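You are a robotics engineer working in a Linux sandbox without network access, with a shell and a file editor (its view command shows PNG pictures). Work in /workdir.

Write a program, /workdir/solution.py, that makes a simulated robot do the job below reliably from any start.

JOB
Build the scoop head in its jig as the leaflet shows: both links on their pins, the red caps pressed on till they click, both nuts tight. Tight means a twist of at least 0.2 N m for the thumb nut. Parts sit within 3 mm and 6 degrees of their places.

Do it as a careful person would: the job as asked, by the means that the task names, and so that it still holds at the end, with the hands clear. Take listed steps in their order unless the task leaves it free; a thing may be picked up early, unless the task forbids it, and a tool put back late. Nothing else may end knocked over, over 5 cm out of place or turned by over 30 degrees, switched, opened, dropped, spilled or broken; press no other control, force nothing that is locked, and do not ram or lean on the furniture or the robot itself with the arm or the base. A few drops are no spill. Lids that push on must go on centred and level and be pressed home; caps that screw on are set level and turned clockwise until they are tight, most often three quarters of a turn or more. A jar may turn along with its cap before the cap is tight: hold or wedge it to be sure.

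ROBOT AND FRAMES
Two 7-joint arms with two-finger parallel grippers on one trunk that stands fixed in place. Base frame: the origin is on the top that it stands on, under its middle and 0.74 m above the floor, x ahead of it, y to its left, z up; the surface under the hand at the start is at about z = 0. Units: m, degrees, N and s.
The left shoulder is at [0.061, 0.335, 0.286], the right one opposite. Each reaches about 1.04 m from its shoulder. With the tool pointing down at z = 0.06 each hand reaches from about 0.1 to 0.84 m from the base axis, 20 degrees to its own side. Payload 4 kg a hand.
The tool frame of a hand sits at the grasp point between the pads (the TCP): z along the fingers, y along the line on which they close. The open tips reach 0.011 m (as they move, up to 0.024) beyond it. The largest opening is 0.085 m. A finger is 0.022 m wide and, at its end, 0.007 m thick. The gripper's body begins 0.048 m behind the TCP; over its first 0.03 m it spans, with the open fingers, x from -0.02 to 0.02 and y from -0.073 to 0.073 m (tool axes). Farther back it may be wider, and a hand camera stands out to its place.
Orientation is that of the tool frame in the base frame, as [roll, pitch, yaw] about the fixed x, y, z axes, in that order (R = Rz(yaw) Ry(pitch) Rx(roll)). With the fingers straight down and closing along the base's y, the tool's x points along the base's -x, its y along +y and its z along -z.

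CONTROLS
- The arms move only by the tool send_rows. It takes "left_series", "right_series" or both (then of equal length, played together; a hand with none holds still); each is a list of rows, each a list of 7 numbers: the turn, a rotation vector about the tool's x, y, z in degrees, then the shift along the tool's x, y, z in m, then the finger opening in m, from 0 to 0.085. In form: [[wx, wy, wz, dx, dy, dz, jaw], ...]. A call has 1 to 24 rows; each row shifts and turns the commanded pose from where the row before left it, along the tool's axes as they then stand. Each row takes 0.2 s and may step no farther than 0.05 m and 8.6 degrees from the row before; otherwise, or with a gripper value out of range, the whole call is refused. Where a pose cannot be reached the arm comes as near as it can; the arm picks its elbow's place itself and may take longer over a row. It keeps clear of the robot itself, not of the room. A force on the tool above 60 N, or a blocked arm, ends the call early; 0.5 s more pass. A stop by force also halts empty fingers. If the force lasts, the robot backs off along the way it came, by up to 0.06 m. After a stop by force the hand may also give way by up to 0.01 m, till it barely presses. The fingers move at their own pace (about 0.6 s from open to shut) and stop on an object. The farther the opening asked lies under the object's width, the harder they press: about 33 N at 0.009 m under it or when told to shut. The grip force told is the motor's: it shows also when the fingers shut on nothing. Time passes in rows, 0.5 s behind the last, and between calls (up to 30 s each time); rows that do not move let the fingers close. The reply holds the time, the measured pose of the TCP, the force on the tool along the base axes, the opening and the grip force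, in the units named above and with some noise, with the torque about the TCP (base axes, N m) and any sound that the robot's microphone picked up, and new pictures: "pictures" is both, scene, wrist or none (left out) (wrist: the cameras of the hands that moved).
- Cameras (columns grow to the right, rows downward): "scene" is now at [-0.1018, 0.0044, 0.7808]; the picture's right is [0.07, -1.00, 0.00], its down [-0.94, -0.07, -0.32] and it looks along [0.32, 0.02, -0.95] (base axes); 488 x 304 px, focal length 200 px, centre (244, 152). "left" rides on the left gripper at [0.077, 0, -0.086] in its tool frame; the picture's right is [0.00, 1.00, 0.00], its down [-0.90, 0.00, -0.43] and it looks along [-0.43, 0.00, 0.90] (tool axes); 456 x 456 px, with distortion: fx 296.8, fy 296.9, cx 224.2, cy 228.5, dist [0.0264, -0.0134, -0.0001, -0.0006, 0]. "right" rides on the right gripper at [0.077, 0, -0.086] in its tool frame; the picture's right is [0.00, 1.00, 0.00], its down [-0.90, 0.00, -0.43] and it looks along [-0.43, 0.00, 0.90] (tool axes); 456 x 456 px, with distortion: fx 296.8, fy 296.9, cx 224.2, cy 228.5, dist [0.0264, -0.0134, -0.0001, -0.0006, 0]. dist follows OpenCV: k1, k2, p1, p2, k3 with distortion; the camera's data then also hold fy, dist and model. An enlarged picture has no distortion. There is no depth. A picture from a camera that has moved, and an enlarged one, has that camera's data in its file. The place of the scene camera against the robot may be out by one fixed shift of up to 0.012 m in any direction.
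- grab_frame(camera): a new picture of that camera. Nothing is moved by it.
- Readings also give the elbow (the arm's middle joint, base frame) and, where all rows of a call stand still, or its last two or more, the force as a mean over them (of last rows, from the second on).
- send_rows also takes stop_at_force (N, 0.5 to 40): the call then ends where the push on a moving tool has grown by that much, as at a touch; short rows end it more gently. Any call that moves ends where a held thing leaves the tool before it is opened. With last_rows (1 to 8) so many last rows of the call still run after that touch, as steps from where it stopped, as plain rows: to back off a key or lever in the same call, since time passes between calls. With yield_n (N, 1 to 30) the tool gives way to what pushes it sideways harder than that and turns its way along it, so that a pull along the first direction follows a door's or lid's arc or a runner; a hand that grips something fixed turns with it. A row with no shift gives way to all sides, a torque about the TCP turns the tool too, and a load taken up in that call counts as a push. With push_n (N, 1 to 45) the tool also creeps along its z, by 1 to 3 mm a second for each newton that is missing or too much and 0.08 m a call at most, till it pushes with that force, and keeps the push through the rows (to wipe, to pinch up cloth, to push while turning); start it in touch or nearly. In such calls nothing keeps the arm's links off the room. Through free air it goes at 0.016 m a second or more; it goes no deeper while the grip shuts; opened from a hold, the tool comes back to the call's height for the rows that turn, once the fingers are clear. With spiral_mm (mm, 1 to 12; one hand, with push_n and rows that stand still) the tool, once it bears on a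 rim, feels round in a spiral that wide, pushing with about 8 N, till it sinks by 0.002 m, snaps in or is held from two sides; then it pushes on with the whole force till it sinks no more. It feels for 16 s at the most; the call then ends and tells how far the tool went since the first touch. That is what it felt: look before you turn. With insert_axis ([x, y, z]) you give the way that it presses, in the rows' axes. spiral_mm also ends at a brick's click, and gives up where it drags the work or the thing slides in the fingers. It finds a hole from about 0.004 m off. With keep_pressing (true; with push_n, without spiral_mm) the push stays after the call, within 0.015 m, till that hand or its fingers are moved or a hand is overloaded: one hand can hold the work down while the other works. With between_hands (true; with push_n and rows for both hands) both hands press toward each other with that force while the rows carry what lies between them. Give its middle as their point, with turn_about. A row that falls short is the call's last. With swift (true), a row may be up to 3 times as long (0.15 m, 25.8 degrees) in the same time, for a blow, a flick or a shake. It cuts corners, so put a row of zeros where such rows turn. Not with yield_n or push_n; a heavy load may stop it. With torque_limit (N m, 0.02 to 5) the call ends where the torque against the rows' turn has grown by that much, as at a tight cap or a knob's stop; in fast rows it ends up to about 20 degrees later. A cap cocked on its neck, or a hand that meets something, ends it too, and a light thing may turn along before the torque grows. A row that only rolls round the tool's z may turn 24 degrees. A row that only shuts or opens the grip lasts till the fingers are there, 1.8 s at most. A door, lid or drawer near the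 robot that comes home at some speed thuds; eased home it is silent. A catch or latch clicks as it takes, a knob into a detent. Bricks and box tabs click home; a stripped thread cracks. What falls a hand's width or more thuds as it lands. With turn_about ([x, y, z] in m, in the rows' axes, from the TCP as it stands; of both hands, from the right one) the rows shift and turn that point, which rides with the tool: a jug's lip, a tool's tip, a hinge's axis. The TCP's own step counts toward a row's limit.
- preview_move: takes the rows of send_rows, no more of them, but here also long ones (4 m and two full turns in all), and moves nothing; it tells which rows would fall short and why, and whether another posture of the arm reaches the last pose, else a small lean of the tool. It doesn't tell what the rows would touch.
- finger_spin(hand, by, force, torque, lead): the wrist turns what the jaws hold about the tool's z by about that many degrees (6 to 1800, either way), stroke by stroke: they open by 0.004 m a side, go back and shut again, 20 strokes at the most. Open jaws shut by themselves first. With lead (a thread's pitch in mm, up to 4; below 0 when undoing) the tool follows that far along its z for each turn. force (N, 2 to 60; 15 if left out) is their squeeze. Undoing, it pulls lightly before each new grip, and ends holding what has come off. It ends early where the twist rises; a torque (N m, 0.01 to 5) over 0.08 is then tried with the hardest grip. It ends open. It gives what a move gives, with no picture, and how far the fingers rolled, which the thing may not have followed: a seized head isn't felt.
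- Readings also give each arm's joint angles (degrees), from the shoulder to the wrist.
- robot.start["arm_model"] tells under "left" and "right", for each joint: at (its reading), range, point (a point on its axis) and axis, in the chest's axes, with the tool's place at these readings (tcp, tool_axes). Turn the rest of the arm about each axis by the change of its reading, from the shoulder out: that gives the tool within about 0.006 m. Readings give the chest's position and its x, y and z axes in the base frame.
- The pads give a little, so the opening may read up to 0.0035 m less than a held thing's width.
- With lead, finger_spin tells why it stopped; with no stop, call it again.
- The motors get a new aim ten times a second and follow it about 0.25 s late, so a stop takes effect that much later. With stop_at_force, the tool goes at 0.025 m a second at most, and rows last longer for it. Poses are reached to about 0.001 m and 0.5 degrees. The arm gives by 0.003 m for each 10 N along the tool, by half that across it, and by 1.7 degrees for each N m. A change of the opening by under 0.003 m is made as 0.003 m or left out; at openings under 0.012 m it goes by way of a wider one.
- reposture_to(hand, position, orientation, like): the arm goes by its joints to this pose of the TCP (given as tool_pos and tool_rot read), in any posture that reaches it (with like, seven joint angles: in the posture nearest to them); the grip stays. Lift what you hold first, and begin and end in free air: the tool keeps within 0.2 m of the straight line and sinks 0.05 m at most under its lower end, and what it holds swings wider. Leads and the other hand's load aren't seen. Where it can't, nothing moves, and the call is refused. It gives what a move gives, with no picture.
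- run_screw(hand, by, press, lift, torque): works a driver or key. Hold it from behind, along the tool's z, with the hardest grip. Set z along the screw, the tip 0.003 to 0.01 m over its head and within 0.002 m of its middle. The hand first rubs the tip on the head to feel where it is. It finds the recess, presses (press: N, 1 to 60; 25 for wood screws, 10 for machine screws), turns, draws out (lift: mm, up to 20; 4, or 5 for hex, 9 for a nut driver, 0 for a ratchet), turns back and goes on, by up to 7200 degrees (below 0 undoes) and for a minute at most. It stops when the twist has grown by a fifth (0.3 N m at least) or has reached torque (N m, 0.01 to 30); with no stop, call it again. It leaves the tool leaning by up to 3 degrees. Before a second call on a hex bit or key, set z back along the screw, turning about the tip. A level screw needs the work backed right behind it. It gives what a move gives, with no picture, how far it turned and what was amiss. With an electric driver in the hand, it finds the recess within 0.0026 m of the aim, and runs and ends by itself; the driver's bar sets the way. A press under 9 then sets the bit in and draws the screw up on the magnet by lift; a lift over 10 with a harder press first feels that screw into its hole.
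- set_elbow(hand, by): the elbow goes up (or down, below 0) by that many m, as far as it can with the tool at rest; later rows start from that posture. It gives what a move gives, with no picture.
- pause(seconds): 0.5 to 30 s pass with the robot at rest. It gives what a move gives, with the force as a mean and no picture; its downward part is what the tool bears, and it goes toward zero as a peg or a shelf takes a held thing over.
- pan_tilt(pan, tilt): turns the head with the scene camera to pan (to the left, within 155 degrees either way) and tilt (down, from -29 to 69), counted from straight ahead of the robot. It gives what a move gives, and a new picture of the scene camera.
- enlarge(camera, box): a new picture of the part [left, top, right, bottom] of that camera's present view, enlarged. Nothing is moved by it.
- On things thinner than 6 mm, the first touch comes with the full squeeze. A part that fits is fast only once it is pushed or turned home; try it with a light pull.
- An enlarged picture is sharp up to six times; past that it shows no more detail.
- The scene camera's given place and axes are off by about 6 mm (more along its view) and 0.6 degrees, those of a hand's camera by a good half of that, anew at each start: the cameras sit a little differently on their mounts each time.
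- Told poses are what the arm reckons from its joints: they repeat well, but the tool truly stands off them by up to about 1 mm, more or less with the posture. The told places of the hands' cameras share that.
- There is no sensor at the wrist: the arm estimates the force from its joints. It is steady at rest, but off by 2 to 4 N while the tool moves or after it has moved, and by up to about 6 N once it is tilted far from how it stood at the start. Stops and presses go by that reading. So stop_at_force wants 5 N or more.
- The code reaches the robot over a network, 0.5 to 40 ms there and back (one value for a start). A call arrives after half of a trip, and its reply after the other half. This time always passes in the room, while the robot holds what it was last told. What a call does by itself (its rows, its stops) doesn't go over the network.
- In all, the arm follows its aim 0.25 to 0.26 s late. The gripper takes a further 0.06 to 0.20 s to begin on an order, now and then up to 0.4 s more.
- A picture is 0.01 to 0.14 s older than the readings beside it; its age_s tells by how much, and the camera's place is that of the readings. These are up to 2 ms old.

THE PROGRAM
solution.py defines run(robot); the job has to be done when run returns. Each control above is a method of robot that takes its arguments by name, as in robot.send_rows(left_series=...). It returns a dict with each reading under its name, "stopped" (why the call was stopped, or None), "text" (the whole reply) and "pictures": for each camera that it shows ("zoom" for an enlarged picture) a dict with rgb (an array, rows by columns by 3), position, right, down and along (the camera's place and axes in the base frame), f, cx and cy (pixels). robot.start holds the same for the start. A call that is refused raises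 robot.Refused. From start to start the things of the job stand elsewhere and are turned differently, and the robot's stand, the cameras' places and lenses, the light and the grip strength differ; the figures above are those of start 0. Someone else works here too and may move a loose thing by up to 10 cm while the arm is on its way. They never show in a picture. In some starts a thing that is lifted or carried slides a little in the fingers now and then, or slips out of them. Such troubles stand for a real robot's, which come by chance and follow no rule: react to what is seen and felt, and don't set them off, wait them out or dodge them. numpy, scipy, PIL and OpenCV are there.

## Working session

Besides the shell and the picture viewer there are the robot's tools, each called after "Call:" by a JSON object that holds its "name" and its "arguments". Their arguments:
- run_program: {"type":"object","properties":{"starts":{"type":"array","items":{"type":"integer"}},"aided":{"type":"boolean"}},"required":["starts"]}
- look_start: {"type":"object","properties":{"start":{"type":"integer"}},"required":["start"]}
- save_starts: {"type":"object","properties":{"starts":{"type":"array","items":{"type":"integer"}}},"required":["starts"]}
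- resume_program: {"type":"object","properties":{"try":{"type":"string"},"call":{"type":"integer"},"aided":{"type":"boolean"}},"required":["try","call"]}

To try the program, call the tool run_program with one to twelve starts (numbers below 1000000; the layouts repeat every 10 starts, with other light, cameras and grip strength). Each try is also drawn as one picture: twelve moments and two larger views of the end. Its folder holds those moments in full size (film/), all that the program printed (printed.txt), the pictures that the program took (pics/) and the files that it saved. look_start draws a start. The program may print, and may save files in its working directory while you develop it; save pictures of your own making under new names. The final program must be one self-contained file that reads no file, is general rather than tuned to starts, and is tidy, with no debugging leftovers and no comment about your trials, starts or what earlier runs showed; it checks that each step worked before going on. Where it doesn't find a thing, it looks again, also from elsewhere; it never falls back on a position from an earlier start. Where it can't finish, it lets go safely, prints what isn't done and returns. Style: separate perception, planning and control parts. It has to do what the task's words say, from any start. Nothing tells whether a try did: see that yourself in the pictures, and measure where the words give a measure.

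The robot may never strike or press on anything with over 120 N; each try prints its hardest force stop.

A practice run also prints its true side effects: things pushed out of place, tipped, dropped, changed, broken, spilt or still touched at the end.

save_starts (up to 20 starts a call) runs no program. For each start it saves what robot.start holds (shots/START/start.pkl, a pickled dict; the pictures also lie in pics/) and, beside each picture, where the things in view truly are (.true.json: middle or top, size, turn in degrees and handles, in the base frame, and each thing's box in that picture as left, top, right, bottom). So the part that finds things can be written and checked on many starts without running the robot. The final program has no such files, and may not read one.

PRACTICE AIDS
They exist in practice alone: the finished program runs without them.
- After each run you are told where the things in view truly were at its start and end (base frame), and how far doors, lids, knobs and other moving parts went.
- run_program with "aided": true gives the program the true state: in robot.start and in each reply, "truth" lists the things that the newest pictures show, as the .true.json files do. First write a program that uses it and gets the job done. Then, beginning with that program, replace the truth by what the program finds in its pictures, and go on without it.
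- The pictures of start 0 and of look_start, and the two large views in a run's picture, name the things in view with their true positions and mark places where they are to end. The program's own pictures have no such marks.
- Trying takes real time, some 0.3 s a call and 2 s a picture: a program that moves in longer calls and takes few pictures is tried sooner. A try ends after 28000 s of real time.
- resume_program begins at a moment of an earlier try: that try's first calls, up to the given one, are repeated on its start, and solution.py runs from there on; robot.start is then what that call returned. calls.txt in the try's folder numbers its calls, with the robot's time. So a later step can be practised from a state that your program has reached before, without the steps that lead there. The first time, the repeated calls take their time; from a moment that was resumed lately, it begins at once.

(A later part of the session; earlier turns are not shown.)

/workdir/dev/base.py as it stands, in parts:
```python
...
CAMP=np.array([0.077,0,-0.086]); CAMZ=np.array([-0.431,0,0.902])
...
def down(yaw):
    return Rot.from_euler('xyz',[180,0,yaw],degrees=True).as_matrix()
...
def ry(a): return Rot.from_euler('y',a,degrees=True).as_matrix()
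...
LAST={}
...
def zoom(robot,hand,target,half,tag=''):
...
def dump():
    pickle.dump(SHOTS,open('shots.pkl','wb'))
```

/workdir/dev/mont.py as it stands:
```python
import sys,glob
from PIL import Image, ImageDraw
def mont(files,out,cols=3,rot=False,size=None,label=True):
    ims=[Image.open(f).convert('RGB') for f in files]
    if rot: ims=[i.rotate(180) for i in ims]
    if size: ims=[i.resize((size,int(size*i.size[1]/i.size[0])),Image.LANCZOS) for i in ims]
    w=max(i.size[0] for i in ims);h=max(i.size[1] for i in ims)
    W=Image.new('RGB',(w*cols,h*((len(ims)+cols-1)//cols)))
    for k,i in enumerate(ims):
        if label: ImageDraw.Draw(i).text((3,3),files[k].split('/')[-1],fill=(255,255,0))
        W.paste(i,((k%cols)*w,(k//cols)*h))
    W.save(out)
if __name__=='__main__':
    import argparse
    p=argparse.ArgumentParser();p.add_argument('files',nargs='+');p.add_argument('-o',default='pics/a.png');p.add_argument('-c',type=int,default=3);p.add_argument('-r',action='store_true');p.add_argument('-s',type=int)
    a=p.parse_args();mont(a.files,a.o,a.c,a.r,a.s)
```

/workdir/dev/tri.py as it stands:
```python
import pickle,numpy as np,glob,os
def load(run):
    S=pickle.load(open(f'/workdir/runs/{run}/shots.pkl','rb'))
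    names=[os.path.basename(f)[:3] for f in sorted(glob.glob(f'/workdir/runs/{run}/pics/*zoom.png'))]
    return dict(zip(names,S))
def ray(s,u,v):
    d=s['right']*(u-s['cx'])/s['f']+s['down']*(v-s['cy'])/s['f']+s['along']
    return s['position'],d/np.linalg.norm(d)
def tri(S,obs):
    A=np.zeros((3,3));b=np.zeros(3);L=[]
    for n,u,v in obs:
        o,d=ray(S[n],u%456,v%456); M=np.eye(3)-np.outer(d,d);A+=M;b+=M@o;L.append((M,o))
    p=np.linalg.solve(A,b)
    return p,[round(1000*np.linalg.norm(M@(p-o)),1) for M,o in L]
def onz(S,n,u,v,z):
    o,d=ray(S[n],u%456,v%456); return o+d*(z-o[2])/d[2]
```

```bash
cd /workdir; cat > dev/meas.py <<'EOF'
"""offline parametric edge fitting (mm units)"""
import numpy as np, cv2, pickle
from scipy.spatial.transform import Rotation as Rot
from scipy.optimize import least_squares
from scipy import ndimage as ndi
from tri import load
class M:
    def __init__(s,cam): s.P=[];s.T=[];s.tag=[];s.sol=[];s.cam=cam
    def line(s,a,b,n,tag=''):
        a=np.array(a,float);b=np.array(b,float);t=(np.arange(n)+.5)/n*.9+.05
        s.P.append(a+t[:,None]*(b-a));s.T.append(np.tile((b-a)/np.linalg.norm(b-a),(n,1)));s.tag+= [tag]*n
    def poly(s,pts,z,n,tag='',closed=True):
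        k=len(pts)
        for i in range(k if closed else k-1): s.line((*pts[i],z),(*pts[(i+1)%k],z),n,tag)
    def rect(s,x0,x1,y0,y1,z,n,tag=''): s.poly([(x0,y0),(x1,y0),(x1,y1),(x0,y1)],z,n,tag)
    def circle(s,x,y,r,z,n=24,tag=''):
        a=np.arange(n)*2*np.pi/n
        s.P.append(np.c_[x+r*np.cos(a),y+r*np.sin(a),np.full(n,z)]);s.T.append(np.c_[-np.sin(a),np.cos(a),0*a]);s.tag+=[tag]*n
    def sides(s,x,y,r,z0,z1,n=12,tag=''):
        d=s.cam[:2]-[x,y];L=np.linalg.norm(d);a=np.arctan2(d[1],d[0]);b=np.arccos(min(.99,r/L))
        for q in (a+b,a-b): s.line((x+r*np.cos(q),y+r*np.sin(q),z0),(x+r*np.cos(q),y+r*np.sin(q),z1),n,tag)
    def solid(s,pts,z0,z1):
        p=np.array(pts,float);e=np.roll(p,-1,0)-p;n=np.c_[e[:,1],-e[:,0]];n/=np.linalg.norm(n,axis=1)[:,None]
        if (n[0]@(p.mean(0)-p[0]))>0:n=-n
        A=np.r_[np.c_[n,0*n[:,0]],[[0,0,1],[0,0,-1]]];b=np.r_[(n*p).sum(1),z1,-z0];s.sol.append((A,b-0.15))
    def boxsolid(s,x0,x1,y0,y1,z0,z1): s.solid([(x0,y0),(x1,y0),(x1,y1),(x0,y1)],z0,z1)
    def cylsolid(s,x,y,r,z0,z1):
        a=np.arange(16)*np.pi/8;s.solid(np.c_[x+r*np.cos(a),y+r*np.sin(a)],z0,z1)
    def box(s,x0,x1,y0,y1,z0,z1,n,tag='',bottom=True):
        s.rect(x0,x1,y0,y1,z1,n,tag);s.boxsolid(x0,x1,y0,y1,z0,z1)
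        if bottom:s.rect(x0,x1,y0,y1,z0,n,tag+'_b')
    def done(s):
        s.P=np.concatenate(s.P);s.T=np.concatenate(s.T);s.tag=np.array(s.tag);return s
    def visible(s):
        v=np.ones(len(s.P),bool);D=s.cam-s.P
        for A,b in s.sol:
            num=b-s.P@A.T;den=D@A.T
            with np.errstate(all='ignore'): t=num/den
            lo=np.where(den<0,t,-np.inf).max(1).clip(0);hi=np.where(den>0,t,np.inf).min(1).clip(None,1)
            v&=~(lo<hi)
        return v
def campose(sh,he,corr=None,src='cam'):
    Rc=np.array([sh['right'],sh['down'],sh['along']]).T;U,_,V=np.linalg.svd(Rc);Rc=U@V;p=sh['position']*1000
    p=p+Rc@he[:3];Rc=Rc@Rot.from_rotvec(he[3:6]/1000).as_matrix()
    if corr is not None:
        p=p+corr[:3];Rc=Rot.from_rotvec(corr[3:]/1000).as_matrix()@Rc
    return p,Rc
def proj(sh,p,Rc,X,intr=(0,0,0)):
    c=(X-p)@Rc;f=sh['f']*(1+intr[0]/1000)
    return np.c_[sh['cx']+f*c[:,0]/c[:,2]+intr[1],sh['cy']+f*c[:,1]/c[:,2]+intr[2]]
def prep(sh):
    if 'img' not in sh: sh['img']=cv2.GaussianBlur(np.sqrt(sh['rgb'].astype(np.float32))*16,(0,0),0.7)
    return sh['img']
def search(sh,uv,nrm,w):
    img=prep(sh);d=np.arange(-w-1,w+1.01,.5);tg=np.c_[-nrm[:,1],nrm[:,0]];acc=0
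    for k in(-1.5,0,1.5):
        q=(uv+k*tg)[:,None]+d[None,:,None]*nrm[:,None]
        acc=acc+cv2.remap(img,q[...,0].astype(np.float32),q[...,1].astype(np.float32),cv2.INTER_CUBIC,borderMode=cv2.BORDER_REPLICATE)/3
    g=np.linalg.norm(acc[:,2:]-acc[:,:-2],axis=2);d=d[1:-1]
    pk=(g[:,1:-1]>=g[:,:-2])&(g[:,1:-1]>g[:,2:])
    sc=np.where(pk,g[:,1:-1]*np.exp(-.5*(d[1:-1]/(.6*w))**2),0);i=sc.argmax(1)+1;r=np.arange(len(uv))
    a,b,c=g[r,i-1],g[r,i],g[r,i+1];off=d[i]+.5*.5*(a-c)/np.minimum(a-2*b+c,-1e-6)
    return off,np.where(sc.max(1)>0,b,0)
def place(pose):
    return np.array([pose[0],pose[1],pose[2]]),Rot.from_euler('xyz',[pose[4],pose[5],pose[3]],degrees=True).as_matrix()
def fit(shots,model,D,free,pose,he,fit_he=False,corr_sig=(0.4,1.0),ws=(12,8,5,3,2),groups=None,posefree=(0,1,3),intr_free=(),wtag=None,intr=None,verbose=True,corr0=None):
    groups=groups if groups is not None else list(range(len(shots)));G=max(groups)+1
    D=dict(D);pose=np.array(pose,float);he=np.array(he,float);corr=np.zeros((G,6)) if corr0 is None else corr0.copy();intr=np.zeros(3) if intr is None else np.array(intr,float)
    def unpack(x):
        d=dict(D);d.update(zip(free,x));k=len(free);po=pose.copy();po[list(posefree)]=x[k:k+len(posefree)];k+=len(posefree)
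        h=x[k:k+6] if fit_he else he;k+=6*fit_he;it=intr.copy();it[list(intr_free)]=x[k:k+len(intr_free)];k+=len(intr_free)
        return d,po,h,it,x[k:].reshape(G,6)
    def geo(i,d,po,h,it,co):
        sh=shots[i];p,Rc=campose(sh,h,co[groups[i]]);o,R=place(po);m=model(d,R.T@(p-o));X=m.P@R.T+o
        return m,X,R,p,Rc,proj(sh,p,Rc,X,it)
    x=np.r_[[D[k] for k in free],pose[list(posefree)],he if fit_he else [],intr[list(intr_free)],corr.ravel()]
    for w in ws:
        st=unpack(x);obs=[]
        for i,sh in enumerate(shots):
            m,X,R,p,Rc,uv=geo(i,*st);t=proj(sh,p,Rc,X+m.T@R.T*.1,st[3])-uv;L=np.linalg.norm(t,axis=1);t/=L[:,None];n=np.c_[-t[:,1],t[:,0]]
            ok=m.visible()&(uv>4).all(1)&(uv<451).all(1)&(L>0.25*L.max())
            idx=np.where(ok)[0];ww=max(2,w*sh['f']/700)
            off,g=search(sh,uv[idx],n[idx],ww);k=g>3;idx=idx[k]
            wt=np.minimum(g[k]/12,1)*(np.array([wtag.get(t,1) for t in m.tag[idx]]) if wtag else 1)
            obs.append((idx,uv[idx]+off[k,None]*n[idx],n[idx],wt,m.tag[idx]))
        def res_i(i,st):
            idx,q,n,wt,_=obs[i];return ((geo(i,*st)[5][idx]-q)*n).sum(1)
        for it in range(4):
            st=unpack(x);r0=[res_i(i,st) for i in range(len(shots))];ng=len(x)-6*G
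            offs=np.cumsum([0]+[len(r) for r in r0]);J=np.zeros((offs[-1],len(x)))
            for j in range(ng):
                y=x.copy();y[j]+=.01;s2=unpack(y);J[:,j]=(np.concatenate([res_i(i,s2) for i in range(len(shots))])-np.concatenate(r0))/.01
            for j in range(6):
                y=x.copy();y[ng+j::6]+=.01;s2=unpack(y)
                for i in range(len(shots)):J[offs[i]:offs[i+1],ng+6*groups[i]+j]=(res_i(i,s2)-r0[i])/.01
            r=np.concatenate(r0);sc=np.concatenate([np.full(len(r0[i]),max(.5,w*shots[i]['f']/700/4)) for i in range(len(shots))])
            W=np.concatenate([o[3] for o in obs])/(1+(r/sc)**2)/1.0**2
            pr=np.r_[np.zeros(ng),np.tile([corr_sig[0]**-2]*3+[corr_sig[1]**-2]*3,G)]
            H=J.T@(J*W[:,None])+np.diag(pr+1e-2);x=x-np.linalg.solve(H,J.T@(W*r)+pr*x)
        if verbose:print('w',w,'n',len(r),'med',np.median(abs(r)).round(3))
    st=unpack(x);sd=np.sqrt(np.diag(np.linalg.inv(H)))
    ims=[]
    for i,sh in enumerate(shots):
        m,X,R,p,Rc,uv=geo(i,*st);im=cv2.resize(sh['rgb'],None,fx=2,fy=2,interpolation=cv2.INTER_CUBIC);im=(255*(im/255.)**.7).astype(np.uint8)
        for u in uv[m.visible()]:
            if abs(u).max()<2000: cv2.circle(im,(int((u[0]*2+.5)*16),int((u[1]*2+.5)*16)),14,(255,0,255),-1,cv2.LINE_AA,4)
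        ims.append(im)
    tags=np.concatenate([o[4] for o in obs])
    if verbose:
        print({k:(round(st[0][k],2),round(sd[j],2)) for j,k in enumerate(free)});print('pose',st[1].round(2),'he',np.round(st[2],2),'intr',st[3].round(2))
        print({str(t):round(float(np.median(abs(r[tags==t]))),2) for t in np.unique(tags)})
    return (*st,ims)
def sheet(ims,out,c=2):
    ims=list(ims)
    while len(ims)%c: ims.append(ims[0]*0)
    cv2.imwrite(out,np.vstack([np.hstack(ims[i:i+c]) for i in range(0,len(ims),c)])[...,::-1])
EOF
cat > dev/m_jig.py <<'EOF'
from meas import *
np.set_printoptions(precision=2,suppress=True,linewidth=160,legacy='1.25')
S=load('005_start0');shots=list(S.values())
D=dict(bx0=-163,bx1=104,by0=-66,by1=66,bz=14,lx0=-126,lx1=-45.5,ly0=-61,ly1=-44,px0=14,px1=95,py=46,pz=19,qx0=-150,qx1=12.8,qy=25.5,qz=20,kx0=-146,kx1=-33,ky=20,kz=50,
 tx0=-31,tx1=-13.5,ty=45,tz=24,pvy=14,pvr=3,pvz=76,pvt=2.2,s1=-75.7,s2=-125.5,sr=3,sz=95.5,st=2.2,gx=42.4,gy=52.6,gr=5,gz=36,gt=3.5)
def jig(d,cam):
    m=M(cam);g=type('g',(),d)
    m.box(g.bx0,g.bx1,g.by0,g.by1,0,g.bz,30,'board',bottom=False)
    m.rect(g.lx0,g.lx1,g.ly0,g.ly1,g.bz+.1,20,'label')
    m.box(g.px0,g.px1,-g.py,g.py,g.bz,g.pz,25,'pad')
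    m.box(g.qx0,g.qx1,-g.qy,g.qy,g.bz,g.qz,25,'plate')
    m.box(g.kx0,g.kx1,-g.ky,g.ky,g.qz,g.kz,25,'block',bottom=False)
    for s in(1,-1):
        m.box(g.tx0,g.tx1,*sorted((s*g.qy,s*g.ty)),g.bz,g.tz,6,'tab',bottom=False)
        m.sides(0,s*g.pvy,g.pvr,g.qz,g.pvz-2,25,'pv');m.circle(0,s*g.pvy,g.pvt,g.pvz,16,'pvt');m.cylsolid(0,s*g.pvy,g.pvr,g.qz,g.pvz-1)
        m.sides(g.gx,s*g.gy,g.gr,g.bz,g.gz-2,10,'peg');m.circle(g.gx,s*g.gy,g.gt,g.gz,16,'pegt');m.cylsolid(g.gx,s*g.gy,g.gr,g.bz,g.gz-2)
    for x in(g.s1,g.s2):
        m.sides(x,0,g.sr,g.kz,g.sz-2,25,'stud');m.circle(x,0,g.st,g.sz,16,'studt');m.cylsolid(x,0,g.sr,g.kz,g.sz-1)
    return m.done()
if __name__=='__main__':
    gr=[i//3 for i in range(len(shots))]
    r=fit(shots,jig,D,[],[227.7,73.9,0,-90.15,0,0],np.zeros(6),fit_he=True,corr_sig=(.02,.05),ws=(14,10,6),groups=gr,posefree=(0,1,2,3))
    r=fit(shots,jig,D,[k for k in D if k not in('bz',)],r[1],r[2],fit_he=True,corr_sig=(.3,.7),ws=(5,4,3,2,1.5),groups=gr,posefree=(0,1,2,3),intr_free=(0,))
    print(r[4]);pickle.dump(r[:5],open('jigfit.pkl','wb'))
    sheet([r[5][i] for i in (0,23,22,29)],'/workdir/pics/a.png')
EOF
cd dev; time python3 m_jig.py
```

```text
w 14 n 11985 med 1.397
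w 10 n 12070 med 0.889
w 6 n 11905 med 0.752
{}
pose [227.88  75.78   1.65 -89.72   0.     0.  ] he [ 2.52  1.42  1.03 -2.59 -1.07 -5.45] intr [0. 0. 0.]
{'block': 0.54, 'board': 0.66, 'label': 0.93, 'pad': 0.58, 'pad_b': 0.91, 'peg': 0.38, 'pegt': 1.06, 'plate': 0.97, 'plate_b': 0.62, 'pv': 0.43, 'pvt': 1.15, 'stud': 0.71, 'studt': 1.13, 'tab': 1.02}
w 5 n 11734 med 0.465
w 4 n 11914 med 0.397
w 3 n 11900 med 0.368
w 2 n 11883 med 0.338
w 1.5 n 11882 med 0.317
{'bx0': (-133.77, 3.32), 'bx1': (85.23, 2.11), 'by0': (-53.54, 1.33), 'by1': (53.41, 1.32), 'lx0': (-102.21, 2.54), 'lx1': (-36.67, 0.91), 'ly0': (-47.54, 1.18), 'ly1': (-34.3, 0.85), 'px0': (11.19, 0.28), 'px1': (77.31, 1.92), 'py': (37.34, 0.93), 'pz': (18.57, 0.13), 'qx0': (-124.14, 3.11), 'qx1': (10.47, 0.26), 'qy': (21.19, 0.53), 'qz': (18.54, 0.13), 'kx0': (-116.91, 2.9), 'kx1': (-26.5, 0.66), 'ky': (16.19, 0.4), 'kz': (43.62, 0.74), 'tx0': (-25.4, 0.63), 'tx1': (-10.84, 0.27), 'ty': (37.57, 0.93), 'tz': (20.82, 0.18), 'pvy': (11.42, 0.28), 'pvr': (2.4, 0.06), 'pvz': (64.69, 1.26), 'pvt': (1.61, 0.04), 's1': (-61.17, 1.52), 's2': (-101.91, 2.53), 'sr': (2.38, 0.06), 'sz': (80.21, 1.64), 'st': (1.62, 0.05), 'gx': (34.22, 0.85), 'gy': (42.77, 1.06), 'gr': (4.06, 0.11), 'gz': (32.02, 0.46), 'gt': (2.46, 0.06)}
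pose [229.16  77.63   2.3  -89.94   0.     0.  ] he [  2.44 -13.39  50.03   1.37  -3.89  -2.4 ] intr [-2.97  0.    0.  ]
{'block': 0.35, 'board': 0.25, 'label': 0.18, 'pad': 0.27, 'pad_b': 0.65, 'peg': 0.36, 'pegt': 0.27, 'plate': 0.28, 'plate_b': 0.6, 'pv': 0.31, 'pvt': 0.38, 'stud': 0.36, 'studt': 0.54, 'tab': 0.41}
[[ 0.09 -0.11  0.2  -0.43  0.26  0.23]
 [ 0.08 -0.09 -0.08  0.24  0.16 -0.08]
 [ 0.15 -0.01  0.19  0.42  0.6  -0.3 ]
 [ 0.08  0.08 -0.08  0.23  0.66  0.28]
 [-0.09 -0.09 -0.23  0.07  1.12  0.3 ]
 [-0.08  0.12 -0.32 -0.48  0.57 -0.34]
 [-0.18  0.06 -0.05 -0.17  0.58  0.28]
 [-0.21  0.46 -0.23  0.21  0.3  -0.6 ]
 [ 0.15 -0.21  0.19  0.17  0.12  0.55]
 [ 0.01 -0.2   0.41 -0.2   0.06  0.24]]
real	1m19.441s
user	1m22.454s
sys	0m0.460s
```

View /workdir/pics/a.png

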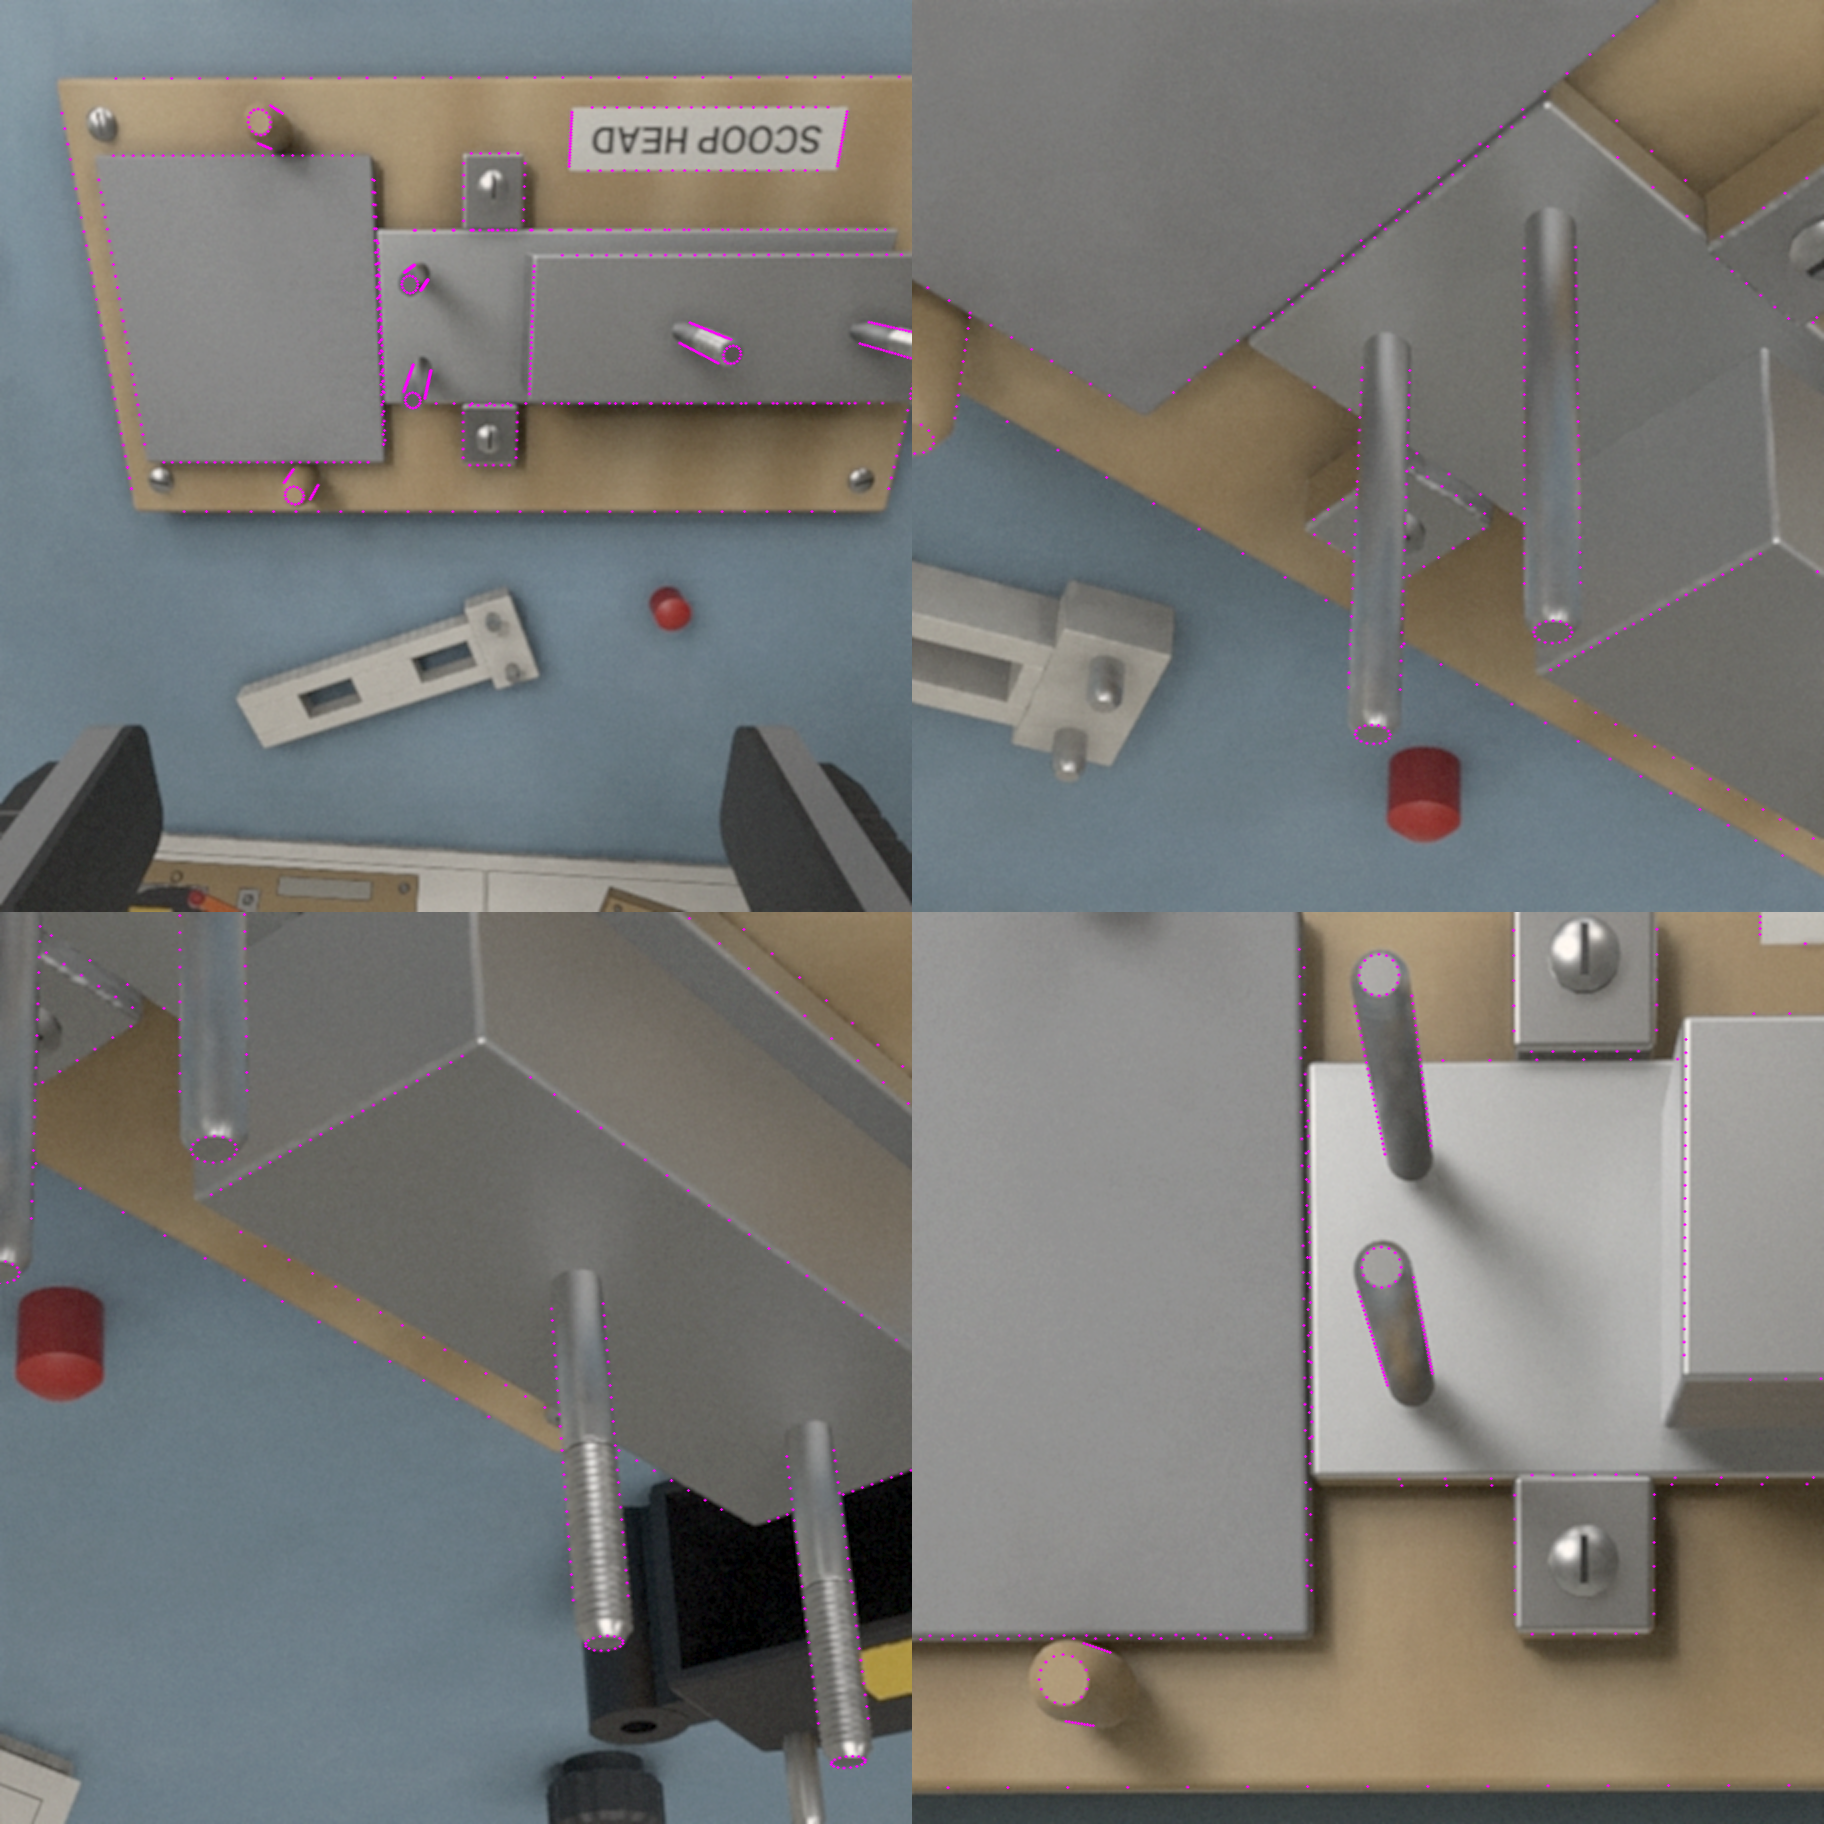

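```bash
cd /workdir; cat >> dev/base.py <<'EOF'
def pose(hand):
    return np.array(LAST[hand+'_tool_pos']),Rot.from_euler('xyz',LAST[hand+'_tool_rot'],degrees=True).as_matrix()
def rows_to(p0,R0,p1,R1,jaw,step=0.045):
    w=Rot.from_matrix(R0.T@R1).as_rotvec(); n=max(1,int(np.ceil(max(np.linalg.norm(p1-p0)/step,np.degrees(np.linalg.norm(w))/8))))
    rows=[];R=R0
    for i in range(n):
        rows.append([*np.degrees(w/n),*(R.T@(p1-p0)/n),jaw]);R=R@Rot.from_rotvec(w/n).as_matrix()
    return [[float(x) for x in r] for r in rows]
def send(robot,hand,rows,**k):
    for i in range(0,len(rows),24):
        r=robot.send_rows(**{hand+'_series':rows[i:i+24]},**k);LAST.update(r)
        if r['stopped']: print('STOP',r['stopped']);break
    return r
def mv(robot,hand,p,R,jaw=0.085,say=True,**k):
    p=np.array(p,float);r=send(robot,hand,rows_to(*pose(hand),p,R,jaw),**k)
    a,B=pose(hand)
    if say:print(hand,'t',r['time'],p.round(3),'err',((a-p)*1000).round(1),np.degrees(Rot.from_matrix(B@R.T).as_rotvec()).round(1),'q',r[hand+'_joint angles'],'F',r[hand+'_force'])
    return r
def lookp(target,dist,R,off=10):
    d=np.array([-math.sin(math.radians(off)),0,math.cos(math.radians(off))])
    return np.array(target)-R@(CAMP+d*dist)
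EOF
cat dev/base.py > solution.py; cat >> solution.py <<'EOF'
def run(robot):
    LAST.update(robot.start);H='right'
    mv(robot,H,[0.33,0.05,0.25],down(150))
    for i in range(3):
        r=send(robot,H,[[0,0,0,0,0,0,0.085]]);print(r['time'],r[H+'_tool_pos'],r[H+'_tool_rot'],r[H+'_force'])
    for i in range(4):
        r=send(robot,H,[[0,0,0,0,0,0.0003,0.085]]);print(r['time'],r[H+'_tool_pos'],r[H+'_tool_rot'],r[H+'_force'])
    print(r['text'])
    c=np.array([0.228,0.105,0.02])
    for yaw,tilt,dist,sh in ((150,0,0.36,(0,0)),(180,0,0.22,(0.0,0.05)),(180,0,0.22,(0.0,-0.06)),(90,0,0.33,(0.06,0)),(90,0,0.33,(-0.08,0)),(45,-20,0.3,(0,0)),(0,0,0.21,(0,-0.04)),(0,0,0.36,(0,0)),(-45,20,0.3,(0,0)),(-90,0,0.25,(0,0.03)),(-90,-25,0.33,(0,0))):
        R=down(yaw)@ry(tilt)
        mv(robot,H,lookp(c+[*sh,0],dist,R,8),R);LAST.update(robot.pause(seconds=0.5))
        zoom(robot,H,c,0.15,'jig');zoom(robot,H,c+[0,-0.02,0.02],0.06,'B')
    dump()
    mv(robot,H,[0.3,-0.1,0.2],down(0))
    mv(robot,H,[0.3,-0.5,0.2],down(-30))
    mv(robot,H,[0.1,-0.6,0.12],down(-80))
    mv(robot,H,[0.3,-0.55,0.12],down(-30))
    mv(robot,H,[0.31,-0.3,0.12],down(0))
    mv(robot,H,[0.28,-0.3,0.12],down(0))
    mv(robot,H,[0.22,-0.3,0.12],down(0))
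    mv(robot,H,[0.22,-0.3,0.12],down(0)@ry(-20))
    mv(robot,H,[0.2,-0.1,0.12],down(60))
    r=mv(robot,H,[0.02,-0.1,0.14],down(0));print(r['text'])
    mv(robot,H,[0.25,-0.1,0.2],down(0))
    mv(robot,H,[0.33,0.0,0.2],down(90))
    mv(robot,H,[0.33,0.0,0.2],down(180))
    r=mv(robot,H,[0.33,0.0,0.2],down(260));print(r['text'])
    mv(robot,H,[0.33,0.0,0.2],down(180))
    # the left camera looks at the right gripper
    R=down(-90)@ry(-55)
    mv(robot,'left',[0.35,0.35,0.3],down(90))
    mv(robot,'left',[0.35,0.35,0.3],down(0))
    mv(robot,'left',[0.35,0.35,0.3],down(90))
    R=down(90)@ry(-64.5)
    mv(robot,'left',lookp([0.33,0,0.28],0.33,R,25.5),R)
    for yaw,j in ((180,0.085),(90,0.085),(90,0.05),(90,0.03),(90,0.012),(90,0.0)):
        mv(robot,H,[0.33,0.0,0.2],down(yaw),j);send(robot,H,[[0,0,0,0,0,0,j]]*4);print(LAST['right_width'])
        zoom(robot,'left',[0.33,0,0.26],0.1,'grip');robot.grab_frame(camera='right')
    dump()
EOF
```

```text
(no output)
```

Call:
{"name": "run_program", "arguments": {"starts": [0]}}

```text
start 0: the program ran to its end; ended at 90 s after 95 calls; force stops 0; side effects: none; picture: runs/007_start0/film.png
truly, at the start (base frame, m): scoop jaw middle [0.278, 0.311, 0.029], turned -98.0 degrees; scoop jaw middle [0.003, -0.108, 0.029], turned -117.0 degrees; link middle [0.212, -0.262, 0.019], turned -94.0 degrees; slider middle [0.367, 0.056, 0.009], turned -160.0 degrees; cover plate middle [0.258, -0.123, 0.004], turned -117.0 degrees; pin cap middle [0.336, 0.169, 0.007], turned -156.0 degrees; thumb nut middle [0.394, 0.396, 0.009], turned -18.0 degrees; pin cap middle [0.236, -0.092, 0.015], turned 13.0 degrees; thumb nut middle [0.413, -0.381, 0.009], turned -111.0 degrees; scoop leaflet middle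 [0.559, 0.092, 0.133], turned -94.0 degrees; parts board middle [0.181, 0.483, 0.009], turned -70.0 degrees; insulating tape middle [0.622, 0.545, 0.01], turned -90.0 degrees
truly, at the end (base frame, m): scoop jaw middle [0.278, 0.311, 0.029], turned -98.0 degrees; scoop jaw middle [0.003, -0.108, 0.029], turned -117.0 degrees; link middle [0.212, -0.262, 0.019], turned -94.0 degrees; slider middle [0.367, 0.056, 0.009], turned -160.0 degrees; cover plate middle [0.258, -0.123, 0.004], turned -117.0 degrees; thumb nut middle [0.394, 0.396, 0.009], turned -18.0 degrees; pin cap middle [0.236, -0.092, 0.015], turned 13.0 degrees; thumb nut middle [0.413, -0.381, 0.009], turned -111.0 degrees; scoop leaflet middle [0.559, 0.092, 0.133], turned -94.0 degrees; parts board middle [0.269, -0.265, 0.009], turned -94.0 degrees; parts board middle [0.181, 0.483, 0.009], turned -70.0 degrees; safety goggles middle [0.592, -0.365, 0.037], turned -105.0 degrees
me: 62.7
left_tool_pos: [0.3977, 0.4983, 0.3344]
left_tool_rot: [179.9, 0.0, 180.0]
left_force: [1.1, 1.3, -0.3]
left_torque: [-0.27, 0.25, -0.03]
left_width: 0.0851
left_gripper_force: 0.0
left_joint angles: [14.3, 11.4, 50.6, 92.5, -8.8, 80.4, -142.8]
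left_elbow: [0.147, 0.316, 0.6969]
right_tool_pos: [0.3038, -0.0358, 0.2022]
right_tool_rot: [-179.7, -0.9, 51.7]
right_force: [-0.4, -0.2, 0.6]
right_torque: [0.04, -0.01, 0.14]
right_width: 0.0851
right_gripper_force: 0.1
right_joint angles: [175.5, -41.5, 95.2, 109.8, 44.4, 71.0, -43.6]
right_elbow: [0.334, -0.3389, 0.605]
right hand out of reach, approached as far as the arm can: row 2 (row 2: joint 1 at its end (1 is at the shoulder); short by 0.002 m and 4.0 degrees)
right joints allow a turn about the tool's z of: [130.0, -220.0]
chest position: [-0.0, -0.0001, 0.2858]
chest axes: [[1.0, 0.0, 0.0], [0.0, 1.0, 0.0], [0.0, 0.0, 1.0]]
head pan, tilt: [4.3, 71.2]
right t 63.6 [0.33 0.   0.2 ] err [-22.8 -33.4   2.6] [   1.3    1.4 -121. ] q [175.3, -47.4, 89.2, 109.5, 49.6, 76.1, -41.6] F [-1.1, 0.0, -0.2]
left t 66.5 [0.35 0.35 0.3 ] err [-0.2 -0.8  0. ] [ 0.   0.1 -0.2] q [27.8, -2.3, 30.9, 109.9, 1.3, 72.1, -87.1] F [1.1, 2.4, 0.2]
left t 69.5 [0.35 0.35 0.3 ] err [ 0.   0.8 -0.3] [ 0.  -0.1  0.2] q [28.6, -2.5, 31.9, 110.1, 1.4, 71.9, 2.6] F [0.3, 1.0, 1.6]
left t 72.4 [0.35 0.35 0.3 ] err [ 0.1 -0.1 -0.4] [-0.1 -0.   0.1] q [23.5, -2.1, 27.0, 109.9, 0.9, 72.0, -86.9] F [1.2, 0.8, -1.2]
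left t 74.7 [0.33  0.219 0.312] err [-0.4 -0.4  0.7] [ 0.2 -0.1 -0.2] q [3.8, 19.7, 45.4, 125.3, -51.8, 100.6, -22.6] F [2.9, 1.4, -0.5]
right t 75.7 [0.33 0.   0.2 ] err [-18.8 -30.3   2.9] [   1.6    1.2 -109.5] q [175.6, -48.3, 88.8, 108.8, 50.4, 76.9, -30.3] F [-0.1, 1.1, -1.4]
0.0851
right t 77.8 [0.33 0.   0.2 ] err [-17.7 -29.8   2.7] [  1.7  -0.2 -19.2] q [175.5, -44.1, 93.5, 108.6, 46.8, 72.8, -25.8] F [-1.4, 0.4, 0.8]
0.0851
right t 80.4 [0.33 0.   0.2 ] err [-17.6 -29.7   3.1] [  1.8  -0.2 -18.6] q [175.5, -45.7, 91.7, 108.6, 48.2, 74.3, -26.7] F [-1.1, -0.1, 0.3]
0.0504
right t 83.0 [0.33 0.   0.2 ] err [-16.4 -29.    3.3] [  1.8  -0.2 -18.1] q [175.5, -45.9, 91.7, 108.4, 48.3, 74.5, -26.1] F [-1.2, 0.9, 1.6]
0.0304
right t 85.7 [0.33 0.   0.2 ] err [-15.6 -28.6   3.2] [  1.8  -0.1 -18.1] q [175.6, -44.4, 93.4, 108.3, 47.0, 73.1, -24.6] F [-1.5, 0.0, -0.7]
0.0124
right t 88.3 [0.33 0.   0.2 ] err [-14.9 -27.7   4. ] [  2.2  -0.  -17.7] q [175.2, -46.0, 91.5, 108.3, 48.4, 74.2, -25.3] F [1.0, 0.2, 0.4]
0.0
```

```bash
cd /workdir; grep -v -E "^(left_|chest|head)" runs/007_start0/printed.txt | head -70 | cut -c1-220; ls runs/007_start0/pics | grep png | tail -12 | tr '\n' ' '; python3 dev/mont.py $(ls runs/007_start0/pics/*.png | tail -12) -c 4
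```

```text
right t 1.3 [0.33 0.05 0.25] err [ 0.4  0.7 -0.4] [ 0.   0.  -0.3] q [56.6, 24.2, 3.2, 86.4, -1.5, 69.5, 96.6] F [0.3, -0.3, 0.8]
2.1 [0.3303, 0.0505, 0.2498] [179.9, -0.2, 149.9] [0.1, -1.0, 1.1]
2.8 [0.3303, 0.0505, 0.2498] [179.9, -0.2, 149.9] [0.2, -1.1, 1.1]
3.5 [0.3303, 0.0505, 0.2498] [179.9, -0.2, 149.9] [0.2, -1.0, 1.0]
4.3 [0.3303, 0.0505, 0.2498] [179.9, -0.2, 149.9] [0.2, -1.0, 1.1]
5.0 [0.3303, 0.0505, 0.2498] [179.9, -0.1, 149.9] [0.2, -1.0, 1.1]
5.7 [0.3304, 0.0506, 0.2486] [179.9, -0.2, 149.9] [-0.4, -0.1, 1.4]
6.4 [0.3304, 0.0506, 0.2487] [179.9, -0.2, 149.9] [-0.4, -0.1, 1.4]
time: 6.4
right_tool_pos: [0.3304, 0.0506, 0.2487]
right_tool_rot: [179.9, -0.2, 149.9]
right_force: [-0.4, -0.1, 1.4]
right_torque: [0.2, -0.11, 0.28]
right_width: 0.0851
right_gripper_force: 0.1
right_joint angles: [56.4, 24.1, 3.1, 86.7, -1.5, 69.2, 96.9]
right_elbow: [0.16, -0.1892, 0.6698]
right joints allow a turn about the tool's z of: [330.0, -130.0]
right t 7.6 [0.251 0.092 0.29 ] err [-0.2 -0.1 -0.3] [-0.2 -0.2 -0.1] q [67.4, 22.1, 2.6, 81.9, -0.7, 76.2, 85.1] F [0.9, -0.2, 0.5]
right t 10.0 [0.274 0.155 0.152] err [ 0.   0.6 -0.2] [ 0.  -0.2  0.6] q [63.8, 38.0, -4.0, 82.0, 3.0, 60.0, 112.2] F [-0.5, 0.5, 1.8]
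right t 12.2 [0.274 0.045 0.152] err [-0.4 -0.6  0.2] [ 0.2 -0.   0. ] q [55.8, 26.9, -5.9, 102.9, 3.3, 50.3, 116.7] F [0.0, 2.5, 0.7]
right t 16.2 [0.288 0.074 0.261] err [0.2 0.7 0.4] [ 0.3 -0.  -0.2] q [71.7, 23.4, 16.8, 86.2, -7.2, 71.2, 35.9] F [-1.0, 2.3, 0.9]
right t 18.8 [0.148 0.074 0.261] err [-0.3  0.1  0.6] [-0.2 -0.2  0. ] q [88.3, 16.9, 14.0, 95.4, -4.1, 68.3, 16.6] F [0.7, -0.7, 1.0]
right t 21.9 [0.256 0.133 0.23 ] err [-0.7 -0.2  0.3] [ 0.3 -0.1  0.1] q [72.7, 44.7, 21.4, 58.7, -18.4, 98.5, -9.0] F [-0.7, -0.2, 1.1]
right t 25.1 [0.18  0.065 0.142] err [0.7 0.2 0.9] [ 0.  -0.1  0.2] q [98.2, 28.3, 35.7, 108.0, -21.0, 50.3, -51.9] F [0.3, -0.2, -0.1]
right t 27.5 [0.201 0.105 0.29 ] err [-0.1 -0.6 -0.2] [-0.1 -0.1 -0.2] q [97.9, 23.7, 39.2, 84.2, -15.0, 77.5, -58.0] F [0.6, 0.8, -0.5]
right t 30.5 [0.154 0.179 0.206] err [ 5.1 -7.6  9. ] [0.8 2.2 5.2] q [110.7, 45.6, 49.3, 70.1, -16.4, 83.9, -106.3] F [0.3, -0.1, 0.2]
right t 33.5 [0.228 0.177 0.182] err [ 0.5 -0.7  0. ] [ 0.   0.1 -0.4] q [100.2, 44.4, 54.4, 80.2, -36.4, 73.8, -134.0] F [-0.1, -0.4, 0.5]
right t 36.1 [0.228 0.031 0.251] err [-0.1 -0.2 -0.5] [0.1 0.1 0.1] q [115.8, 4.0, 67.0, 122.1, -31.0, 41.0, -118.4] F [0.1, -0.3, -0.8]
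right t 40.3 [ 0.3 -0.1  0.2] err [-0.6  0.1  0.4] [ 0.1  0.1 -0.2] q [85.7, 14.1, 51.3, 117.1, -13.6, 54.8, -27.5] F [0.0, 1.6, 0.6]
right t 43.5 [ 0.3 -0.5  0.2] err [0.1 0.1 1. ] [ 0.  -0.1  0.3] q [77.0, -17.3, 101.6, 123.3, 20.8, 54.8, -16.9] F [-0.3, 1.5, -0.1]
right t 45.4 [ 0.1  -0.6   0.12] err [-1.4  1.   0.9] [ 0.2  0.1 -0.4] q [50.7, -21.0, 125.5, 134.4, 29.2, 36.9, -27.8] F [-0.9, 1.7, 0.3]
right t 48.2 [ 0.3  -0.55  0.12] err [-0.6 -0.5 -1. ] [-0.2  0.   0.1] q [89.5, -31.7, 118.5, 126.1, 40.8, 45.2, -28.1] F [0.3, 2.6, -0.2]
right t 50.1 [ 0.31 -0.3   0.12] err [ 0.1  0.4 -0.4] [ 0.   0.1 -0. ] q [129.5, -24.7, 111.2, 138.0, 37.9, 39.1, -47.6] F [-0.2, 0.3, -0.1]
right t 51.5 [ 0.28 -0.3   0.12] err [ 0.7 -0.1  0.7] [ 0.   0.1 -0. ] q [125.1, -20.7, 107.6, 142.4, 34.6, 36.3, -45.5] F [-0.9, 1.1, 0.5]
right t 52.3 [ 0.22 -0.3   0.12] err [44.9 -0.3  0.5] [-0.1  0.1  0. ] q [122.0, -18.8, 104.5, 144.9, 33.1, 34.9, -44.9] F [1.0, 1.1, 0.3]
right t 53.4 [ 0.22 -0.3   0.12] err [-0.2  0.1 -0.2] [ 0.   0.  -0.2] q [132.8, -32.4, 111.8, 137.1, 27.9, 53.7, -44.2] F [-0.8, 0.2, 0.0]
right t 55.9 [ 0.2  -0.1   0.12] err [  1.7 -13.1   0.4] [-0.4  1.4 -4.5] q [175.3, -43.8, 92.0, 136.0, 53.4, 57.3, -63.6] F [-0.2, -0.9, 0.7]
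right t 56.6 [ 0.02 -0.1   0.14] err [180.9 -13.4 -18.9] [ 0.3  1.4 55. ] q [175.3, -43.5, 91.9, 136.0, 53.0, 57.1, -64.0] F [1.7, 0.6, 0.6]
time: 56.6
right_tool_pos: [0.2009, -0.1134, 0.1211]
right_tool_rot: [-179.1, 1.1, 55.0]
right_force: [1.7, 0.6, 0.6]
right_torque: [0.03, 0.29, 0.0]
right_width: 0.0851
right_gripper_force: 0.0
right_joint angles: [175.3, -43.5, 91.9, 136.0, 53.0, 57.1, -64.0]
right_elbow: [0.345, -0.3413, 0.596]
right hand out of reach, approached as far as the arm can: row 1 (row 1: joint 1 at its end (1 is at the shoulder); short by 0.025 m and 7.0 degrees)
right joints allow a turn about the tool's z of: [120.0, -240.0]
right t 58.7 [ 0.25 -0.1   0.2 ] err [-0.3 -0.3  0.4] [-0.  -0.1 -0.2] q [162.5, -27.7, 91.6, 122.8, 32.3, 60.6, -88.1] F [-1.3, 0.4, 0.5]
right t 60.8 [0.33 0.   0.2 ] err [-31.8 -39.9   0.8] [  0.3  -0.2 -36.7] q [175.6, -44.9, 91.2, 110.6, 47.3, 74.6, -46.4] F [0.8, -1.7, -1.8]
right t 61.8 [0.33 0.   0.2 ] err [-28.2 -37.8   1.3] [   0.6    0.5 -116.3] q [175.5, -41.6, 95.0, 110.1, 44.4, 71.2, -32.0] F [-0.9, 0.2, 0.0]
right t 62.7 [0.33 0.   0.2 ] err [-26.2 -35.8   2.2] [-1.000e-01 -1.300e+00  1.517e+02] q [175.5, -41.5, 95.2, 109.8, 44.4, 71.0, -43.6] F [-0.4, -0.2, 0.6]
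time: 62.7
right_tool_pos: [0.3038, -0.0358, 0.2022]
right_tool_rot: [-179.7, -0.9, 51.7]
right_force: [-0.4, -0.2, 0.6]
right_torque: [0.04, -0.01, 0.14]
right_width: 0.0851
right_gripper_force: 0.1
right_joint angles: [175.5, -41.5, 95.2, 109.8, 44.4, 71.0, -43.6]
right_elbow: [0.334, -0.3389, 0.605]
right hand out of reach, approached as far as the arm can: row 2 (row 2: joint 1 at its end (1 is at the shoulder); short by 0.002 m and 4.0 degrees)
right joints allow a turn about the tool's z of: [130.0, -220.0]
right t 63.6 [0.33 0.   0.2 ] err [-22.8 -33.4   2.6] [   1.3    1.4 -121. ] q [175.3, -47.4, 89.2, 109.5, 49.6, 76.1, -41.6] F [-1.1, 0.0, -0.2]
left t 66.5 [0.35 0.35 0.3 ] err [-0.2 -0.8  0. ] [ 0.   0.1 -0.2] q [27.8, -2.3, 30.9, 109.9, 1.3, 72.1, -87.1] F [1.1, 2.4, 0.2]
left t 69.5 [0.35 0.35 0.3 ] err [ 0.   0.8 -0.3] [ 0.  -0.1  0.2] q [28.6, -2.5, 31.9, 110.1, 1.4, 71.9, 2.6] F [0.3, 1.0, 1.6]
left t 72.4 [0.35 0.35 0.3 ] err [ 0.1 -0.1 -0.4] [-0.1 -0.   0.1] q [23.5, -2.1, 27.0, 109.9, 0.9, 72.0, -86.9] F [1.2, 0.8, -1.2]
left t 74.7 [0.33  0.219 0.312] err [-0.4 -0.4  0.7] [ 0.2 -0.1 -0.2] q [3.8, 19.7, 45.4, 125.3, -51.8, 100.6, -22.6] F [2.9, 1.4, -0.5]
087_zoom.png 088_right.png 091_zoom.png 092_right.png 096_zoom.png 097_right.png 100_zoom.png 101_right.png 105_zoom.png 106_right.png 109_zoom.png 110_right.png 
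```

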